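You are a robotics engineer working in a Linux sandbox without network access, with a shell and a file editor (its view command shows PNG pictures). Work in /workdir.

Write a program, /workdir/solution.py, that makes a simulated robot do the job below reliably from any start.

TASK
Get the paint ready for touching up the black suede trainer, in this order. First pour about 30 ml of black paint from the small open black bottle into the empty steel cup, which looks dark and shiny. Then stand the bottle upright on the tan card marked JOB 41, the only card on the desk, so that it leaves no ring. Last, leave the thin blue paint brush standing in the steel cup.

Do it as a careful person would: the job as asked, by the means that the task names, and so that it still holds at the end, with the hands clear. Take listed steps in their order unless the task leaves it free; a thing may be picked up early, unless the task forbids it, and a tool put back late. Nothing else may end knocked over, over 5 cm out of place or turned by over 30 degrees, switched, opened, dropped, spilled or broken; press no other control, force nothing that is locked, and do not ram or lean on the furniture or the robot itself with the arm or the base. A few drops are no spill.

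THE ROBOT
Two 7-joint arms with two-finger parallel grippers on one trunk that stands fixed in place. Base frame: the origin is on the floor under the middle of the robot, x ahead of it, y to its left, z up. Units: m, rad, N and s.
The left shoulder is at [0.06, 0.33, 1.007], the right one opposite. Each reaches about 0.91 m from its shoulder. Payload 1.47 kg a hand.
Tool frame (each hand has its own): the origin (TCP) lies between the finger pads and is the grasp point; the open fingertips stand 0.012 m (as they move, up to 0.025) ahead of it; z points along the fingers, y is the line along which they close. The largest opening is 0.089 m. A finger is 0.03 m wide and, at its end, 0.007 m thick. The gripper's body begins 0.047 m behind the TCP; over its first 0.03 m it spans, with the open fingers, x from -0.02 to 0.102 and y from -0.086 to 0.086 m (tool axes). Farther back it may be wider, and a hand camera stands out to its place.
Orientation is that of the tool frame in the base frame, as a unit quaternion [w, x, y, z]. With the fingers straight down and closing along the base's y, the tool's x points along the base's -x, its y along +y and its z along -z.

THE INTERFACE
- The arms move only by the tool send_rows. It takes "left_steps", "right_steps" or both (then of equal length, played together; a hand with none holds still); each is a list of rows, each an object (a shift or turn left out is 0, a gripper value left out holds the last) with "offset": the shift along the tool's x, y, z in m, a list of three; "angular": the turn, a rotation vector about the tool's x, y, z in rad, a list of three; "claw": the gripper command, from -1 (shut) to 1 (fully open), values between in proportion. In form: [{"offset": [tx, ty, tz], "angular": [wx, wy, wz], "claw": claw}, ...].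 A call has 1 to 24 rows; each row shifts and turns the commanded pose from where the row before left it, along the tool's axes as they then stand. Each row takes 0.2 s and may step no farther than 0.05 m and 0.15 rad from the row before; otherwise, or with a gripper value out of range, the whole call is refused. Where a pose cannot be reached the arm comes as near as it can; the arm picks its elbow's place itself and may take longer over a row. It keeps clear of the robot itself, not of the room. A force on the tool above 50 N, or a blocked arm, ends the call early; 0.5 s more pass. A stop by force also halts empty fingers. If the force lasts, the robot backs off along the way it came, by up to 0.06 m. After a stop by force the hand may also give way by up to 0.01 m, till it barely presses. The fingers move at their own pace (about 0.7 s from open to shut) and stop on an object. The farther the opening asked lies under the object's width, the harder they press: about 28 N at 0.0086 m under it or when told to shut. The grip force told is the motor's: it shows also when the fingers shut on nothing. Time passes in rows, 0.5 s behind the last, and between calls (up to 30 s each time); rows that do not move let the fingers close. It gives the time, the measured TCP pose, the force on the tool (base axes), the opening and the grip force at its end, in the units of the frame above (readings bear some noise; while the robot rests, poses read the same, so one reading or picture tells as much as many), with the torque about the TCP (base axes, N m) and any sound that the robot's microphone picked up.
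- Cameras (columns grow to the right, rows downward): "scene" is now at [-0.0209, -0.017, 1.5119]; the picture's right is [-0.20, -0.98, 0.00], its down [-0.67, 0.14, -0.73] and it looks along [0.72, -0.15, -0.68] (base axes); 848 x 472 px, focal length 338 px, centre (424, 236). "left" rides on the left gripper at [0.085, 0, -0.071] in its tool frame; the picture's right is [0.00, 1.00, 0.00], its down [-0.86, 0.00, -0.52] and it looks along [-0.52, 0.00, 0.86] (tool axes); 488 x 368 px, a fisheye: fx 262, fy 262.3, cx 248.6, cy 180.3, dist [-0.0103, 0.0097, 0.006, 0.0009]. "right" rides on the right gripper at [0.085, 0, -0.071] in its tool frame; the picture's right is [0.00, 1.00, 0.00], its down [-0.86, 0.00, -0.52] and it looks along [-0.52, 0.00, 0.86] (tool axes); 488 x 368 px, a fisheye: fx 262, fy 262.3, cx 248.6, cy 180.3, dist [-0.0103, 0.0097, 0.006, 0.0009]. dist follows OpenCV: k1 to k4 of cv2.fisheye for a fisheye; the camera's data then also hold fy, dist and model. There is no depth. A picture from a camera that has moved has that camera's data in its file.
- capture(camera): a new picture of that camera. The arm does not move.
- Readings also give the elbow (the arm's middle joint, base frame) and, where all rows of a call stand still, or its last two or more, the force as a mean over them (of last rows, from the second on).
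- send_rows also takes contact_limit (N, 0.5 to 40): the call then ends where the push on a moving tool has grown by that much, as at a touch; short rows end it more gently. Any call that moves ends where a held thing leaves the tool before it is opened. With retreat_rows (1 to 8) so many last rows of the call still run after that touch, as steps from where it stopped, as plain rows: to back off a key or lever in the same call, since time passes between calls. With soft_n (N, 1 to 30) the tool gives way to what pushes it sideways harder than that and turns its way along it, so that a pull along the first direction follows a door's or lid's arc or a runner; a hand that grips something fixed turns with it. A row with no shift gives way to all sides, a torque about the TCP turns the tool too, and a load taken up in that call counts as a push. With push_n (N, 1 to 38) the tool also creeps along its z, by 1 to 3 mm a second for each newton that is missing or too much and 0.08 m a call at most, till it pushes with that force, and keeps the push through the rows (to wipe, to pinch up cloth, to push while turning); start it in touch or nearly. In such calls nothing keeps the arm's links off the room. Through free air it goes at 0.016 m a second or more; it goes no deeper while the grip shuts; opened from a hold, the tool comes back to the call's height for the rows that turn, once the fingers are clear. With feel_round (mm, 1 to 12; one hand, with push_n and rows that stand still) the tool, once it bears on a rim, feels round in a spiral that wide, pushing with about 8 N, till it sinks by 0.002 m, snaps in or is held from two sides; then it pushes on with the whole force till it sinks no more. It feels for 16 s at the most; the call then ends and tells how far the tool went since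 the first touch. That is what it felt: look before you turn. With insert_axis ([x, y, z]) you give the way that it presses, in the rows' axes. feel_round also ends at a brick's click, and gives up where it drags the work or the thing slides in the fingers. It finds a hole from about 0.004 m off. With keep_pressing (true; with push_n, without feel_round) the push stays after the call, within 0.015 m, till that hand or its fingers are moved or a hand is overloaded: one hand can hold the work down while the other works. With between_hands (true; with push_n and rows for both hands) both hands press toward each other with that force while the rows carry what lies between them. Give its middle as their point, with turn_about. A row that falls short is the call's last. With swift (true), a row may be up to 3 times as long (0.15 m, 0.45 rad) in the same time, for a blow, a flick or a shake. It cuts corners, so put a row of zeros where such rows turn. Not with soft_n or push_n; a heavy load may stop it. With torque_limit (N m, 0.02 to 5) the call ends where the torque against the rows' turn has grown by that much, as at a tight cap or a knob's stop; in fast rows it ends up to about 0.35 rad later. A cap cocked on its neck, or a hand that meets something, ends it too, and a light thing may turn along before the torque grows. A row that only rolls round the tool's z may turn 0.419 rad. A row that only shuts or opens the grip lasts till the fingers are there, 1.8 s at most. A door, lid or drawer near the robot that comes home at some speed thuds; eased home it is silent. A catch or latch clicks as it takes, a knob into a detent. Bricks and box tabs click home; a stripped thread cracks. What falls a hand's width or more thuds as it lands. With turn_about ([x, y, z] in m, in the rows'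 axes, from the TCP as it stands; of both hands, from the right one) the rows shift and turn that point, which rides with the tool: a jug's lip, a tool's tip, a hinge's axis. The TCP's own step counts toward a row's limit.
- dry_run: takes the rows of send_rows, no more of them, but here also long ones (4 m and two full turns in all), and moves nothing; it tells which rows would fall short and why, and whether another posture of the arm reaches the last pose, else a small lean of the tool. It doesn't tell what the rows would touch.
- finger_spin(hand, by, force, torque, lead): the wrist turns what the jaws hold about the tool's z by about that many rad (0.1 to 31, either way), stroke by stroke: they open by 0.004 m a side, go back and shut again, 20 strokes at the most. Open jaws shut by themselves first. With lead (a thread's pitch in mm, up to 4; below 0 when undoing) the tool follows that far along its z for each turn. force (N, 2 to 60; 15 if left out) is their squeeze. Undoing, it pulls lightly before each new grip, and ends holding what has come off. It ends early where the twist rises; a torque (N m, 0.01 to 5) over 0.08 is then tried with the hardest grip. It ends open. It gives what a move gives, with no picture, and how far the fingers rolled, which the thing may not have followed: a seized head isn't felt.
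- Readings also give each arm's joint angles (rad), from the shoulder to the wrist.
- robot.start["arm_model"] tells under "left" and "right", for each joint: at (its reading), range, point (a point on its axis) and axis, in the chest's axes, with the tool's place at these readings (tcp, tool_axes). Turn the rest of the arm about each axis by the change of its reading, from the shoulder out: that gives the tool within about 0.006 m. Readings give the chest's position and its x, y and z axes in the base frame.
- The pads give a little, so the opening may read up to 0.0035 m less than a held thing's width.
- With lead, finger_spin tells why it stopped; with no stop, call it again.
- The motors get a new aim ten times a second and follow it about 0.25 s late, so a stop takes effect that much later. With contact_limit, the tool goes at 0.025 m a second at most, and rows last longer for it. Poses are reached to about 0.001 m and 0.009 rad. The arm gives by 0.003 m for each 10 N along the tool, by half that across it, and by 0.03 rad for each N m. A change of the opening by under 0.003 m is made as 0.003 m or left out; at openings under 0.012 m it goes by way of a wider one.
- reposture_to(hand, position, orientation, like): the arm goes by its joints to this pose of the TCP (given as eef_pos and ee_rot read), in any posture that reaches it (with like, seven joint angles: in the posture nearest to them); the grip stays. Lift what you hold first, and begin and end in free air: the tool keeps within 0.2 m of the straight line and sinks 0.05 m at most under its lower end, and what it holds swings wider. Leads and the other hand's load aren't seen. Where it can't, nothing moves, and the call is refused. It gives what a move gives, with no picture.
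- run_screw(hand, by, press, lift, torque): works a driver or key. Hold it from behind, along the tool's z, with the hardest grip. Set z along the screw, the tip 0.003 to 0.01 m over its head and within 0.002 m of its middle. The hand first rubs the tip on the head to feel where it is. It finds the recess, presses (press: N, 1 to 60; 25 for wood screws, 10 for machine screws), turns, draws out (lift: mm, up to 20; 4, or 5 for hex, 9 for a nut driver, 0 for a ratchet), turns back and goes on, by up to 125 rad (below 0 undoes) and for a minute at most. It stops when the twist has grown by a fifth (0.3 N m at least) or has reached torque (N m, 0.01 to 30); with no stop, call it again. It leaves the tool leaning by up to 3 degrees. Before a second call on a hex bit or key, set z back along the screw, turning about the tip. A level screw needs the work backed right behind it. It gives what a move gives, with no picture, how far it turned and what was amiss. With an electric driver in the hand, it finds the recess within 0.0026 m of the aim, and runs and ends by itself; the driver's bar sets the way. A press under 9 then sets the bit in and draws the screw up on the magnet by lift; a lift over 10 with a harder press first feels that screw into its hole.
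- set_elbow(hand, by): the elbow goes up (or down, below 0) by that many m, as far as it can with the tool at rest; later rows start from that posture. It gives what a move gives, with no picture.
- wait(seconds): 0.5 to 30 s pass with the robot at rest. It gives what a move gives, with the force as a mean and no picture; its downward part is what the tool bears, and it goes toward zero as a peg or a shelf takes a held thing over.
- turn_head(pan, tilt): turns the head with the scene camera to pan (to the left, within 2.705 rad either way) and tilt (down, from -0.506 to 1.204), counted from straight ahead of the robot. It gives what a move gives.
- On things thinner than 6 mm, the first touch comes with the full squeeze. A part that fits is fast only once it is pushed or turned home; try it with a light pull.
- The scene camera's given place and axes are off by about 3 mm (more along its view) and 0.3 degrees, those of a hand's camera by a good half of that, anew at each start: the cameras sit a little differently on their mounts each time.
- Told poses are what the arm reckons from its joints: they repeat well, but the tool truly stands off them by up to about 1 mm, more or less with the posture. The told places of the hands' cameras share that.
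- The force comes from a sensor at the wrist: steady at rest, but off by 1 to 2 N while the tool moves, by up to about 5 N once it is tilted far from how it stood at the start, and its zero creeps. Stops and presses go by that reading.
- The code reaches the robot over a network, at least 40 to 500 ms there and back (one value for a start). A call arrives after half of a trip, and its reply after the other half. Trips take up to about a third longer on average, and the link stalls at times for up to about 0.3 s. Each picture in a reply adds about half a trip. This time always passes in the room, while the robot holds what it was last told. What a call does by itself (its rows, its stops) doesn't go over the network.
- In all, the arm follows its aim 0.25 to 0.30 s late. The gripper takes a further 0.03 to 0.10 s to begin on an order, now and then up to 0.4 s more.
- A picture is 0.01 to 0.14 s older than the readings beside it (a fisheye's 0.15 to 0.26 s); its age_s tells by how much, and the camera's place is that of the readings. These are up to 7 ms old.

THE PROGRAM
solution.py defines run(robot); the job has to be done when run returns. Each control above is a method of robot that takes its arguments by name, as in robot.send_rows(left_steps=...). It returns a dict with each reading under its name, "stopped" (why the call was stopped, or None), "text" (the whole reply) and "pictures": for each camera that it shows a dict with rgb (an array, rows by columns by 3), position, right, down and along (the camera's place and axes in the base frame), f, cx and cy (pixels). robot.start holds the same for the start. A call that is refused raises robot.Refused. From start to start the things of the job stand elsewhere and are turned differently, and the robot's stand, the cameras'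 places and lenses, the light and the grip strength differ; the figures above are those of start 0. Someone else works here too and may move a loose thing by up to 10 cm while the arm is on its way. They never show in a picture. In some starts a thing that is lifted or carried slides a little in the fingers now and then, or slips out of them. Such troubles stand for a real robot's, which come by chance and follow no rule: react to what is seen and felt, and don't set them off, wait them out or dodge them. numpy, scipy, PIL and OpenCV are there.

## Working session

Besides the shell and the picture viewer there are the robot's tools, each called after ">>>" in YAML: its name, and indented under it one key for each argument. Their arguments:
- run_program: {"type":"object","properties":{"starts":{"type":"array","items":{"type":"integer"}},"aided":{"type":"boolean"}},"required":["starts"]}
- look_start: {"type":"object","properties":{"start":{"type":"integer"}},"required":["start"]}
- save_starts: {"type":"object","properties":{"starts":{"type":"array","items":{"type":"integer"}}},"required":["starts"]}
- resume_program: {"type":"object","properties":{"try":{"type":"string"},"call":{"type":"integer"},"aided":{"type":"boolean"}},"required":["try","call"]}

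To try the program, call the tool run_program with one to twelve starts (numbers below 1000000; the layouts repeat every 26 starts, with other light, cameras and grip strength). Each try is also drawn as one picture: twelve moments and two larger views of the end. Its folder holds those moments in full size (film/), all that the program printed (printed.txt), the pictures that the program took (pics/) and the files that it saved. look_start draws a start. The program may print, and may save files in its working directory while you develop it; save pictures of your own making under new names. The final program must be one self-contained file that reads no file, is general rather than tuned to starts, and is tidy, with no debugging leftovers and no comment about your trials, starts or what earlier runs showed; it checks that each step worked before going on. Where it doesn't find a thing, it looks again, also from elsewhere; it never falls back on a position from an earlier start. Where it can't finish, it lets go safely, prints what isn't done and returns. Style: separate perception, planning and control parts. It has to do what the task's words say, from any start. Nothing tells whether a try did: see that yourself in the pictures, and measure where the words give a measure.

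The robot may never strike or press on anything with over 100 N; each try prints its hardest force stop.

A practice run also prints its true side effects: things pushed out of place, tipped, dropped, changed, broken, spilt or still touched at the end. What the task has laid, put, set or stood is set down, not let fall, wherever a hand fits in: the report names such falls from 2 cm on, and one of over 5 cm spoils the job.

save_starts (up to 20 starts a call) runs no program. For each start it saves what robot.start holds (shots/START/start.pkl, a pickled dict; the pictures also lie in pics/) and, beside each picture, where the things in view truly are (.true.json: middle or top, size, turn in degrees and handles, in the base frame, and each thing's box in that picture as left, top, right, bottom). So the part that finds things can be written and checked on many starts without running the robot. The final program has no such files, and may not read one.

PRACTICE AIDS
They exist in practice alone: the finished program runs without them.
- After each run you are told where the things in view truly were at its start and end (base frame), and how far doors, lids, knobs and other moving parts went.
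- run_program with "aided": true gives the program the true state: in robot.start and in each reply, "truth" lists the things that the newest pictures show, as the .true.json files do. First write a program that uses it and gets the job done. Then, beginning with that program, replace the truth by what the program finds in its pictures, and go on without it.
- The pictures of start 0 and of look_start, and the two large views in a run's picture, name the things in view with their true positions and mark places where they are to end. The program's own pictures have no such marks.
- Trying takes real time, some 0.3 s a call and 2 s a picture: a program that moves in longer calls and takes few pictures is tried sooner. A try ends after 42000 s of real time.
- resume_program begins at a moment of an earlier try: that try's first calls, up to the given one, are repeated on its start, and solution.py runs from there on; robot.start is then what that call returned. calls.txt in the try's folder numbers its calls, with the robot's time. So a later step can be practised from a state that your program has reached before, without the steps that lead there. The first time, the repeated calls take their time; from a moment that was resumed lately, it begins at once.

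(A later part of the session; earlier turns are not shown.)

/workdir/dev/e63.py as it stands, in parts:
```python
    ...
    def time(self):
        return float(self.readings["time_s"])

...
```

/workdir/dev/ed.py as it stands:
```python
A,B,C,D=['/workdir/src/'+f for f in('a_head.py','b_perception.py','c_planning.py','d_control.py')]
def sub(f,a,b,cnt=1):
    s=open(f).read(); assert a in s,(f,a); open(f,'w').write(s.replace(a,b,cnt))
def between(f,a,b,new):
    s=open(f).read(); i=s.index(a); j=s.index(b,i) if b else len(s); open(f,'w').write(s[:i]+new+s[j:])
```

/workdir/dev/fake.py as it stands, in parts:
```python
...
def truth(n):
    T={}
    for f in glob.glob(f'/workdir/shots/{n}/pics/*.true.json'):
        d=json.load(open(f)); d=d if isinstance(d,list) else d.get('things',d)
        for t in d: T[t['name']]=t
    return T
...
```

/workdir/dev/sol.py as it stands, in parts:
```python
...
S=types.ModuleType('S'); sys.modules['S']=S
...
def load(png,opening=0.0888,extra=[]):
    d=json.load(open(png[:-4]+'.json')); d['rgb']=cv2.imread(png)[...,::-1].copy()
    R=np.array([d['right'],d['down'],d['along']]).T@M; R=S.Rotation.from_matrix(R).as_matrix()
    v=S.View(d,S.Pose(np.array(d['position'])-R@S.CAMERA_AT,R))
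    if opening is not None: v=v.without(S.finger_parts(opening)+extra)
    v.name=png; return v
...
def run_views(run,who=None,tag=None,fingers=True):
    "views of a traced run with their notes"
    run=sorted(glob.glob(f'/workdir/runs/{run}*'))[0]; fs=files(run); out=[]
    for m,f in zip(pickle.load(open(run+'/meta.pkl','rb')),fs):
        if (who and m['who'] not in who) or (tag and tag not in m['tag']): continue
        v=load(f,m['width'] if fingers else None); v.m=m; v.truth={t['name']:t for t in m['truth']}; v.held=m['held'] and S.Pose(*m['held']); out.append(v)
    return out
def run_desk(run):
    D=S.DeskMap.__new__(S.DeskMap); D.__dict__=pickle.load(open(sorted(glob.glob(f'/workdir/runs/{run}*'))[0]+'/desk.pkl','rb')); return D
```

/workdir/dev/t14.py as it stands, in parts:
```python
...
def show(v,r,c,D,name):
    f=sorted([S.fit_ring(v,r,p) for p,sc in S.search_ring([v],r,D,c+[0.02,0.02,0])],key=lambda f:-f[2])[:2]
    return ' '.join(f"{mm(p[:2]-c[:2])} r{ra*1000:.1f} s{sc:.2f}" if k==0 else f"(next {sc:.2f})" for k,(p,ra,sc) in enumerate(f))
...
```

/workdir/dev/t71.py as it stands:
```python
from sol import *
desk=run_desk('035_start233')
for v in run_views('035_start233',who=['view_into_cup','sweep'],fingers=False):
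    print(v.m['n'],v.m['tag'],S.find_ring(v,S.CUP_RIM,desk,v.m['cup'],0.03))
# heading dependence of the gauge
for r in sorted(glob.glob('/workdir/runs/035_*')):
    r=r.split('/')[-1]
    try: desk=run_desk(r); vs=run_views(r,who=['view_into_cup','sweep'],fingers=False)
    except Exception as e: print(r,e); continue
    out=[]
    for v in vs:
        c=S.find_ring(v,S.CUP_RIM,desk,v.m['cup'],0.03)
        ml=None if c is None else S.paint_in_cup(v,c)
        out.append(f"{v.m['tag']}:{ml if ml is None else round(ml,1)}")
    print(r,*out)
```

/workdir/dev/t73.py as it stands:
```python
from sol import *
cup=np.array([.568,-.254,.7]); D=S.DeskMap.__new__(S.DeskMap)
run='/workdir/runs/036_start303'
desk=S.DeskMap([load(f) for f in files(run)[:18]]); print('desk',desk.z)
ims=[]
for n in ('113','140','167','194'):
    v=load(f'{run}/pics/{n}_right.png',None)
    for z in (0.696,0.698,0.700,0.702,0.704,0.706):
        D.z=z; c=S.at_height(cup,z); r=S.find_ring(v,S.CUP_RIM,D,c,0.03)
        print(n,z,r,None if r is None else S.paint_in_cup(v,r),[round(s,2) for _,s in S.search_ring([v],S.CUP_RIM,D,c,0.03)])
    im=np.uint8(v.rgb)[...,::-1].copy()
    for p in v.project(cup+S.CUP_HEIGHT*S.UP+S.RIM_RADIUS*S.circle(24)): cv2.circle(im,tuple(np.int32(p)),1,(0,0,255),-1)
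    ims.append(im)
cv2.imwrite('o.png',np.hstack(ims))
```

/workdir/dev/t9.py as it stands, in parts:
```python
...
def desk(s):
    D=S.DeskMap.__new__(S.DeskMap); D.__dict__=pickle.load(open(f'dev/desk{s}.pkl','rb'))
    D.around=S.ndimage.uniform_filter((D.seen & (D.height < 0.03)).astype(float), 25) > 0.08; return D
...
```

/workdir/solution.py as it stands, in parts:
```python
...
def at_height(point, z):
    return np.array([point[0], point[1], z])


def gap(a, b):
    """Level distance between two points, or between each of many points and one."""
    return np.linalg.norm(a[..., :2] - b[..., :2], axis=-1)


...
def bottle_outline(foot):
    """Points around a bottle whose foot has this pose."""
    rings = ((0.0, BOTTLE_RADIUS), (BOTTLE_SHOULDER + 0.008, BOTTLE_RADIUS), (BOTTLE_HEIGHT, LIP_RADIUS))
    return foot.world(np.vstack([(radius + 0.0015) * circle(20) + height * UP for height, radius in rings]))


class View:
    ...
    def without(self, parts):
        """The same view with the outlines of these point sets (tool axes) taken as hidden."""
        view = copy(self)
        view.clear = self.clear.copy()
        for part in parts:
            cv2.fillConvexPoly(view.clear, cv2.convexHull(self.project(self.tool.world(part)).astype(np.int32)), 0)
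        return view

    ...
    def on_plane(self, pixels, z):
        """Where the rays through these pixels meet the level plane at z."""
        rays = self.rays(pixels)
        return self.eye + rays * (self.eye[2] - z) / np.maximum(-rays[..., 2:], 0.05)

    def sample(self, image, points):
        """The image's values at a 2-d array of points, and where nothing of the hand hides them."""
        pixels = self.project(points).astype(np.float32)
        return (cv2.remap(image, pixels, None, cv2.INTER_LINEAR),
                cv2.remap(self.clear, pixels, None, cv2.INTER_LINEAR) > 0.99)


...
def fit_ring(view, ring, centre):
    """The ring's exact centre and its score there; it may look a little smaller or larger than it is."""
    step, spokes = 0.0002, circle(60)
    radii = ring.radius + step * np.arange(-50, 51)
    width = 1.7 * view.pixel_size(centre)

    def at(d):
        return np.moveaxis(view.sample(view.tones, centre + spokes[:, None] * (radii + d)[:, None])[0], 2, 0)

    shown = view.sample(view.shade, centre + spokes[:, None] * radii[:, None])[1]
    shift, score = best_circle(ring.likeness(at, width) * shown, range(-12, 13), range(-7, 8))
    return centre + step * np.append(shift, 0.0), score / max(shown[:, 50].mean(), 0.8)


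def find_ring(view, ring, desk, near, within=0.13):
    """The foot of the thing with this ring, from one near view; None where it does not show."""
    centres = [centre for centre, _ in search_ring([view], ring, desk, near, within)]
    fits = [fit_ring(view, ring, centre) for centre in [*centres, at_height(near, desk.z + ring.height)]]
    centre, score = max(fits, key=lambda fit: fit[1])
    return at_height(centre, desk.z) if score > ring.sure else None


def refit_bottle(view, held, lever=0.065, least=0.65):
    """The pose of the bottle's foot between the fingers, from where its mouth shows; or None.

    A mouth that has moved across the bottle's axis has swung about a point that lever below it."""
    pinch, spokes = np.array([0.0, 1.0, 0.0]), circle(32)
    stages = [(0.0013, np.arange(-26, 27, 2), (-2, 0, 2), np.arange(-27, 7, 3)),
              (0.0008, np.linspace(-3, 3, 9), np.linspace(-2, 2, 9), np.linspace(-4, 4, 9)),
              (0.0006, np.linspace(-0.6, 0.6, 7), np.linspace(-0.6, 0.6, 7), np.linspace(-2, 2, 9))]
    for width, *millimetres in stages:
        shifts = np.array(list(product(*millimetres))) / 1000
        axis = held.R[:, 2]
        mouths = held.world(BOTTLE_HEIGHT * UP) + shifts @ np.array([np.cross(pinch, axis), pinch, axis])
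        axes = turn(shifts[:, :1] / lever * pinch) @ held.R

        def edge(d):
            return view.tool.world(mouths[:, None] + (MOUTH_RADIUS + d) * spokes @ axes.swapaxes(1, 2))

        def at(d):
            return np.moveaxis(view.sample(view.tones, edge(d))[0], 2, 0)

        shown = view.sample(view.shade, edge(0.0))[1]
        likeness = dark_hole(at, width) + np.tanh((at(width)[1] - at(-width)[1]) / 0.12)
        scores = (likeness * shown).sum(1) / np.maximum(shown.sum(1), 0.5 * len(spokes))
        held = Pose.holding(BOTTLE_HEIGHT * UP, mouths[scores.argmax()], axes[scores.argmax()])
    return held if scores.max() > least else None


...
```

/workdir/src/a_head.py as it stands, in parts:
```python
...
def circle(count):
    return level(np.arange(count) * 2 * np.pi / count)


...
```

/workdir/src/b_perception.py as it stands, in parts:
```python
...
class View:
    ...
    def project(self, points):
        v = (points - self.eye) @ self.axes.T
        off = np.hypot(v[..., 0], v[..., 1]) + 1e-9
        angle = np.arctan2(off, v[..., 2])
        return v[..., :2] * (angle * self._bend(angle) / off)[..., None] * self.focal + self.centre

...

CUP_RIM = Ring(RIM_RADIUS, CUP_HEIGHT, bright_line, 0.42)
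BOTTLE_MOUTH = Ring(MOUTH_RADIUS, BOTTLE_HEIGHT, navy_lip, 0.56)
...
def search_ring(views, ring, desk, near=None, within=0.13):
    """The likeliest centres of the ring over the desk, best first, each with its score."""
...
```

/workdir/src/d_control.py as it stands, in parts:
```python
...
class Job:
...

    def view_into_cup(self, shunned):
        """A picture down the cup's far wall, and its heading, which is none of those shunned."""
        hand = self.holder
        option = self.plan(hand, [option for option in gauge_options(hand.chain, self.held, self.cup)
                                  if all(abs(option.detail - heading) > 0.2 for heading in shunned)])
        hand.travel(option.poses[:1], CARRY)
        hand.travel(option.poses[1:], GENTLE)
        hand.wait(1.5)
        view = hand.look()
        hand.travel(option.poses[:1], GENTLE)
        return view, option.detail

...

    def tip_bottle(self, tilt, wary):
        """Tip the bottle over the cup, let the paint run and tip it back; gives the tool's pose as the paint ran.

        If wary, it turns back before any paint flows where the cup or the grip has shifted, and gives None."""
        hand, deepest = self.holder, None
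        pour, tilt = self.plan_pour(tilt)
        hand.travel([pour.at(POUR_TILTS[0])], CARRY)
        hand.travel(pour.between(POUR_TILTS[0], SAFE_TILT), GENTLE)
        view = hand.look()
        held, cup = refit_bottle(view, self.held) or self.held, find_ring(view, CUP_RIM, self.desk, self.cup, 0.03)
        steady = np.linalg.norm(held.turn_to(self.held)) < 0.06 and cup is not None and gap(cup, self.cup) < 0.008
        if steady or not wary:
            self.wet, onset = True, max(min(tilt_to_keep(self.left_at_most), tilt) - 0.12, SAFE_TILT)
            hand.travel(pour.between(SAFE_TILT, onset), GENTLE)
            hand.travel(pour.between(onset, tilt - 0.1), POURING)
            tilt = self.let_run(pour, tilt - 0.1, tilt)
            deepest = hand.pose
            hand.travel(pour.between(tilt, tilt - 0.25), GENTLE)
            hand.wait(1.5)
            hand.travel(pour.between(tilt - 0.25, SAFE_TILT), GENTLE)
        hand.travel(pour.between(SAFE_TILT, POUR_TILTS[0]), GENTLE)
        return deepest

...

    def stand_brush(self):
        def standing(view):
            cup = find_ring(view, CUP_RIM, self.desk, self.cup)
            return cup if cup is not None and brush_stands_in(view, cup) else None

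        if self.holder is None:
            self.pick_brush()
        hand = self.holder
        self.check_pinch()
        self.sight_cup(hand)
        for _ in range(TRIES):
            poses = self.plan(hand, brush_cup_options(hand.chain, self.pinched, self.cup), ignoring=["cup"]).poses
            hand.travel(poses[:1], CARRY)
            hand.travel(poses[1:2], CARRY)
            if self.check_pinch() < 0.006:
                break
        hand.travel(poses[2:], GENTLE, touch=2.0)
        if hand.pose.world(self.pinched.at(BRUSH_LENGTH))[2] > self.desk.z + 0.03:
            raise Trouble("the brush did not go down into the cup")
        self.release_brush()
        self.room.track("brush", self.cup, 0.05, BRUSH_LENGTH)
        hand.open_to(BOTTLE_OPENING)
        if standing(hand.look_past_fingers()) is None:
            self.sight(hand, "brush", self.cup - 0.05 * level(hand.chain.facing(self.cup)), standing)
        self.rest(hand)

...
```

View /workdir/dev/o.png

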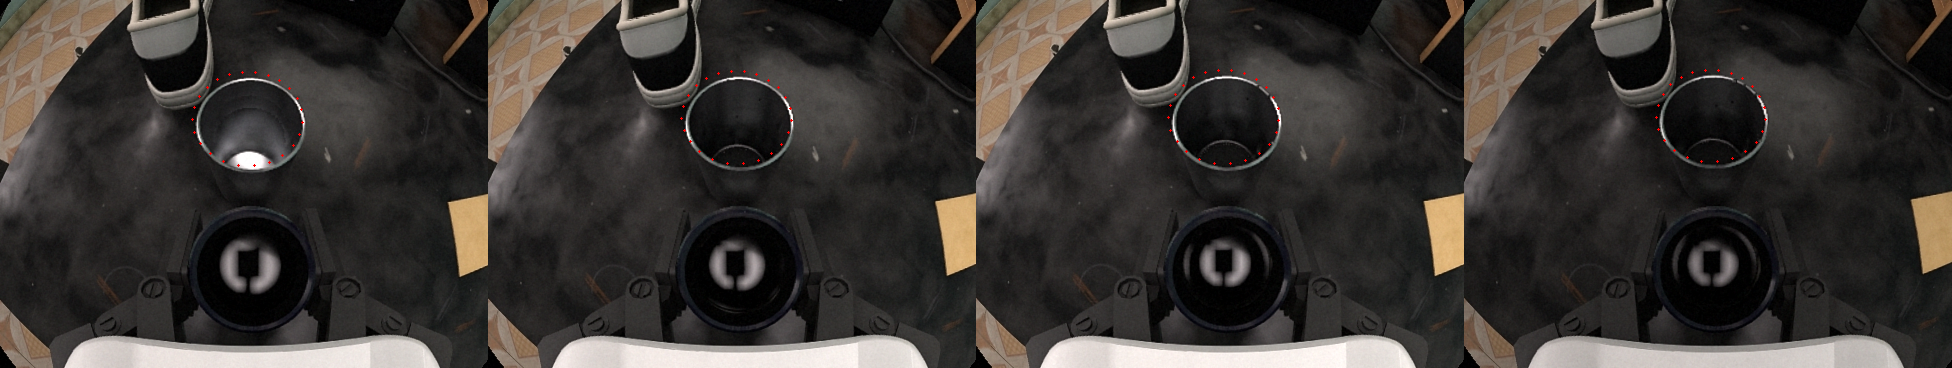

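```bash
cd /workdir/dev; cat > t74.py <<'E'
from sol import *
import os,time
out=[]
for r in sorted(glob.glob('/workdir/runs/0[23]*')):
    if not os.path.exists(r+'/desk.pkl') or not os.path.exists(r+'/meta.pkl'): continue
    r=r.split('/')[-1]
    try: desk=run_desk(r); vs=run_views(r,who=['view_into_cup'],fingers=False)
    except Exception as e: continue
    if not vs: continue
    v=vs[0]; c=v.m['cup']
    if c is None: continue
    sc=[max([s for _,s in S.search_ring([v],S.replace(S.CUP_RIM,radius=k*S.RIM_RADIUS),desk,c,0.012)],default=0) for k in (0.94,0.96,0.98,1,1.02,1.04,1.06)]
    out.append((sc[3],r,round(desk.z,4),np.round(sc,2)))
out.sort(key=lambda o:o[0]); print(len(out))
for o in out[:14]: print(o[1:])
print(np.bincount([np.argmax(o[3]) for o in out],minlength=7))
E
timeout 550 python3 t74.py
```

```text
56
('035_start232', 0.6971, array([0.  , 0.  , 0.  , 0.46, 0.56, 0.43, 0.  ]))
('035_start241', 0.698, array([0.  , 0.  , 0.  , 0.47, 0.62, 0.53, 0.  ]))
('022_start76', 0.7, array([0.  , 0.  , 0.27, 0.47, 0.5 , 0.32, 0.  ]))
('029_start232', 0.697, array([0.  , 0.  , 0.  , 0.53, 0.56, 0.37, 0.  ]))
('029_start212', 0.6964, array([0.  , 0.2 , 0.5 , 0.53, 0.39, 0.  , 0.  ]))
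('031_start61', 0.6999, array([0.2 , 0.  , 0.26, 0.54, 0.57, 0.28, 0.  ]))
('029_start233', 0.7008, array([0.  , 0.38, 0.58, 0.54, 0.  , 0.  , 0.  ]))
('031_start225', 0.7014, array([0.  , 0.38, 0.62, 0.55, 0.  , 0.  , 0.  ]))
('029_start225', 0.7014, array([0.  , 0.45, 0.61, 0.55, 0.  , 0.  , 0.  ]))
('027_start117', 0.6982, array([0.  , 0.43, 0.63, 0.55, 0.  , 0.  , 0.  ]))
('035_start221', 0.7044, array([0.  , 0.37, 0.57, 0.56, 0.3 , 0.  , 0.  ]))
('020_start71', 0.7042, array([0.  , 0.34, 0.65, 0.56, 0.  , 0.  , 0.  ]))
('035_start220', 0.6977, array([0.  , 0.21, 0.47, 0.56, 0.49, 0.  , 0.  ]))
('031_start240', 0.6994, array([0.  , 0.37, 0.6 , 0.57, 0.23, 0.  , 0.  ]))
[ 0  0 10 40  6  0  0]
```

```bash
cd /workdir/dev; cp ../solution.py solution_036.py; cat > e82.py <<'E'
from ed import *
between(B,'def find_ring(','def refit_bottle(','''def find_ring(view, ring, desk, near, within=0.13):
    """The foot of the thing with this ring, from one near view; None where it does not show.

    An error in the camera's height makes the ring look a little smaller or larger than it is."""
    for scale in (1.0, 0.96, 1.04):
        sightings = search_ring([view], replace(ring, radius=scale * ring.radius), desk, near, within)
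        fits = [fit_ring(view, ring, centre) for centre, _ in sightings]
        centre, score = max(fits, key=lambda fit: fit[1], default=(None, 0.0))
        if score > ring.sure:
            return at_height(centre, desk.z)
    return None


''')
sub(B,'''"""The ring's exact centre and its score there; it may look a little smaller or larger than it is."""''','''"""The ring's exact centre and its score there."""''')
E
python3 e82.py; timeout 200 python3 t71.py | head -8; timeout 100 python3 t73.py | grep -E "^(140|194)"
cat > t75.py <<'E'
# false finds: look for each ring in near views, at places where it is not
from sol import *
import os,time,random
random.seed(1); n=0; bad=[]; T=[]; ok=0; miss=[]
runs=[r.split('/')[-1] for r in sorted(glob.glob('/workdir/runs/0[23]*')) if os.path.exists(r+'/desk.pkl') and os.path.exists(r+'/meta.pkl')]
random.shuffle(runs); t0=time.time()
for r in runs:
    if time.time()-t0>330: break
    desk=run_desk(r); vs=run_views(r,who=['pick_bottle','look_around_load','stand_on_card'])
    for v in random.sample(vs,min(3,len(vs))):
        if v.held: v=v.without([S.bottle_outline(v.held)])
        near=S.at_height(v.on_plane(np.array([248.,140.]),desk.z+0.08),desk.z)
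        for name,ring in (('black paint bottle',S.BOTTLE_MOUTH),('steel cup',S.CUP_RIM)):
            t=time.process_time(); f=S.find_ring(v,ring,desk,near); T.append(time.process_time()-t); n+=1
            tr=v.truth.get(name)
            if f is not None and (tr is None or S.gap(f,np.array(tr['centre']))>0.012): bad.append((r,v.m['n'],v.m['who'],name,f,tr and tr['centre']))
            elif f is not None: ok+=1
print(n,'looks',ok,'true finds',len(bad),'false; cpu max',max(T)); [print(b) for b in bad]
E
timeout 400 python3 t75.py
```

```text
29  [ 0.6918 -0.4157  0.7003]
30 E2 [ 0.6874 -0.4171  0.7003]
31 E5 [ 0.6875 -0.4151  0.7003]
32 E8 [ 0.6898 -0.4158  0.7003]
34  [ 0.6888 -0.4156  0.7003]
36  [ 0.6869 -0.4166  0.7003]
38  [ 0.6871 -0.4166  0.7003]
40  [ 0.6869 -0.4166  0.7003]
140 0.696 [ 0.5689 -0.2554  0.696 ] 17.603688063369532 [0.68]
140 0.698 [ 0.5684 -0.2565  0.698 ] 18.349262771395114 []
140 0.7 [ 0.568  -0.2576  0.7   ] 19.095809989182637 []
140 0.702 [ 0.5674 -0.2586  0.702 ] 19.843330350577986 []
140 0.704 None None []
140 0.706 None None []
194 0.696 [ 0.5689 -0.2552  0.696 ] 30.411150442638498 [0.73]
194 0.698 [ 0.5685 -0.2563  0.698 ] 31.554809500482445 [0.23]
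194 0.7 [ 0.568  -0.2574  0.7   ] 31.936520881822023 []
194 0.702 [ 0.5675 -0.2585  0.702 ] 32.318478242908625 []
194 0.704 None None []
194 0.706 None None []
352 looks 131 true finds 8 false; cpu max 0.999080989999996
('027_start115', 40, 'look_around_load', 'steel cup', array([0.5228, 0.0398, 0.6978]), [0.613, -0.294, 0.746])
('029_start217', 38, 'look_around_load', 'steel cup', array([0.5236, 0.0313, 0.698 ]), [0.729, -0.302, 0.746])
('029_start233', 40, 'look_around_load', 'steel cup', array([ 0.5229, -0.0188,  0.7008]), [0.691, -0.417, 0.746])
('022_start76', 40, 'look_around_load', 'steel cup', array([ 0.5233, -0.0179,  0.7   ]), [0.504, -0.484, 0.746])
('027_start108', 38, 'look_around_load', 'steel cup', array([ 0.5205, -0.0175,  0.6977]), [0.557, -0.474, 0.746])
('029_start228', 40, 'look_around_load', 'steel cup', array([ 0.5225, -0.01  ,  0.6974]), [0.527, -0.364, 0.746])
('031_start240', 61, 'look_around_load', 'steel cup', array([0.5227, 0.0918, 0.6994]), [0.551, -0.327, 0.746])
('027_start126', 38, 'look_around_load', 'steel cup', array([0.522 , 0.0804, 0.7007]), [0.706, -0.277, 0.746])
```

```bash
cd /workdir/dev; cat > t76.py <<'E'
from sol import *
import os,time
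def best(v,desk,near,within=0.13):
    out=[]
    for k in (1,0.96,1.04):
        f=[S.fit_ring(v,S.CUP_RIM,c) for c,_ in S.search_ring([v],S.replace(S.CUP_RIM,radius=k*S.RIM_RADIUS),desk,near,within)]
        out.append(round(float(max([s for _,s in f],default=0)),2))
    return out
ims=[]
for r,n in [('027_start115',40),('029_start217',38),('029_start233',40),('022_start76',40),('027_start108',38),('029_start228',40),('031_start240',61),('027_start126',38)]:
    desk=run_desk(r); v=[v for v in run_views(r,who=['look_around_load']) if v.m['n']==n][0]
    near=S.at_height(v.on_plane(np.array([248.,140.]),desk.z+0.08),desk.z); print(r,best(v,desk,near))
    f=S.find_ring(v,S.CUP_RIM,desk,near); im=np.uint8(v.rgb)[...,::-1].copy()
    if f is not None:
        for p in v.project(f+S.CUP_HEIGHT*S.UP+S.RIM_RADIUS*S.circle(24)): cv2.circle(im,tuple(np.int32(p)),1,(0,0,255),-1)
    ims.append(im)
cv2.imwrite('o.png',np.hstack(ims[:3]))
sc={}
for r in sorted(glob.glob('/workdir/runs/0[23]*')):
    if not(os.path.exists(r+'/desk.pkl') and os.path.exists(r+'/meta.pkl')): continue
    r=r.split('/')[-1]; desk=run_desk(r)
    for v in run_views(r,who=['look_around_load','view_into_cup','tip_bottle','stand_brush']):
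        t=v.truth.get('steel cup'); c=v.m['cup']
        if t is None or c is None or S.gap(v.eye,c)>0.22 or S.gap(np.array(t['centre']),c)>0.01: continue
        if v.m['who'] in('view_into_cup','tip_bottle'): v=load(v.name,None)
        elif v.held: v=v.without([S.bottle_outline(v.held)])
        s=S.search_ring([v],S.CUP_RIM,desk,c,0.012)
        if s: sc.setdefault(v.m['who'],[]).append(S.fit_ring(v,S.CUP_RIM,s[0][0])[1])
for k,s in sc.items(): print(k,len(s),np.round(np.sort(s)[:8],2),np.round(np.median(s),2))
E
timeout 550 python3 t76.py
```

```text
027_start115 [0.45, 0.43, 0.43]
029_start217 [0.43, 0.43, 0.41]
029_start233 [0.43, 0.44, 0.43]
022_start76 [0.45, 0.45, 0.43]
027_start108 [0.43, 0.43, 0.42]
029_start228 [0.44, 0.42, 0.42]
031_start240 [0.44, 0.41, 0.41]
027_start126 [0.43, 0.44, 0.42]Traceback (most recent call last):
  File "/workdir/dev/t76.py", line 28, in <module>
    if s: sc.setdefault(v.m['who'],[]).append(S.fit_ring(v,S.CUP_RIM,s[0][0])[1])
                        ^^^
AttributeError: 'View' object has no attribute 'm'
```

View /workdir/dev/o.png

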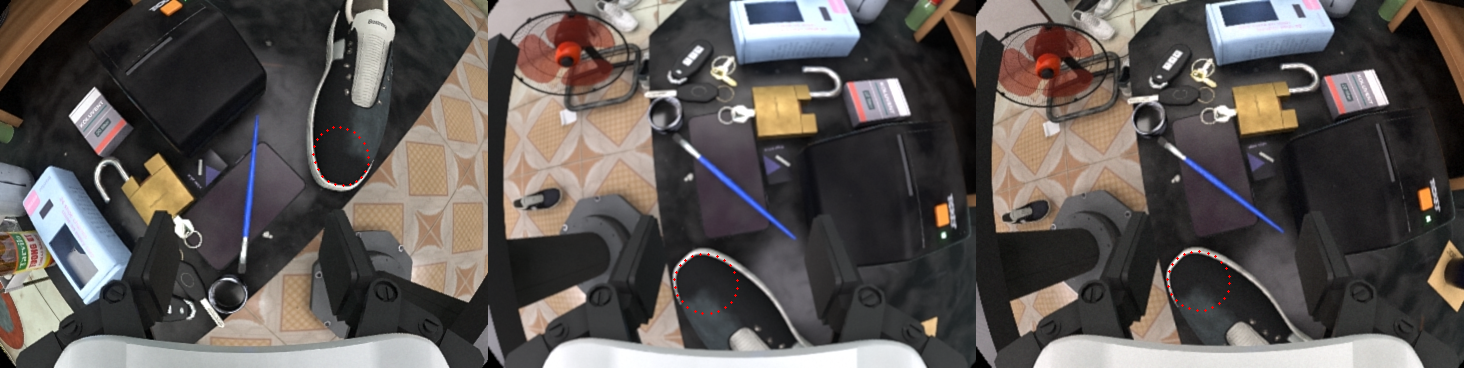

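```bash
cd /workdir/dev; python3 - <<'E'
s=open('t76.py').read()
i=s.index('ims=[]'); j=s.index('sc={}')
s=s[:i]+s[j:]
s=s.replace("        if v.m['who'] in('view_into_cup','tip_bottle'): v=load(v.name,None)","        who=v.m['who']+('_b' if v.held else '')\n        if v.m['who'] in('view_into_cup','tip_bottle'): v=load(v.name,None)").replace("sc.setdefault(v.m['who'],[])","sc.setdefault(who,[])")
open('t76.py','w').write(s)
E
timeout 570 python3 t76.py
```

```text
view_into_cup_b 243 [0.65 0.66 0.66 0.66 0.67 0.69 0.7  0.7 ] 0.92
tip_bottle_b 172 [0.56 0.65 0.66 0.69 0.71 0.71 0.71 0.73] 0.94
look_around_load 51 [0.72 0.73 0.76 0.79 0.8  0.8  0.81 0.81] 0.89
stand_brush 42 [0.74 0.75 0.77 0.78 0.78 0.8  0.8  0.81] 0.9
look_around_load_b 97 [0.71 0.73 0.73 0.73 0.74 0.76 0.77 0.77] 0.92
```

```bash
cd /workdir; sed -i 's/bright_line, 0.42)/bright_line, 0.52)/' src/b_perception.py; dev/build.sh; cp -r src dev/src_037; awk 'length>120' solution.py | wc -l; grep -n "open(\|pickle\|truth\|import " solution.py; cd dev; timeout 400 python3 t75.py
```

```text
1754 solution.py
0
6:from contextlib import suppress
7:from copy import copy
8:from dataclasses import dataclass, replace
9:from functools import partial
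10:from itertools import product
11:from typing import Callable
13:import cv2
14:import numpy as np
15:from scipy import ndimage
16:from scipy.spatial.transform import Rotation
352 looks 131 true finds 0 false; cpu max 1.0124962200000027
```

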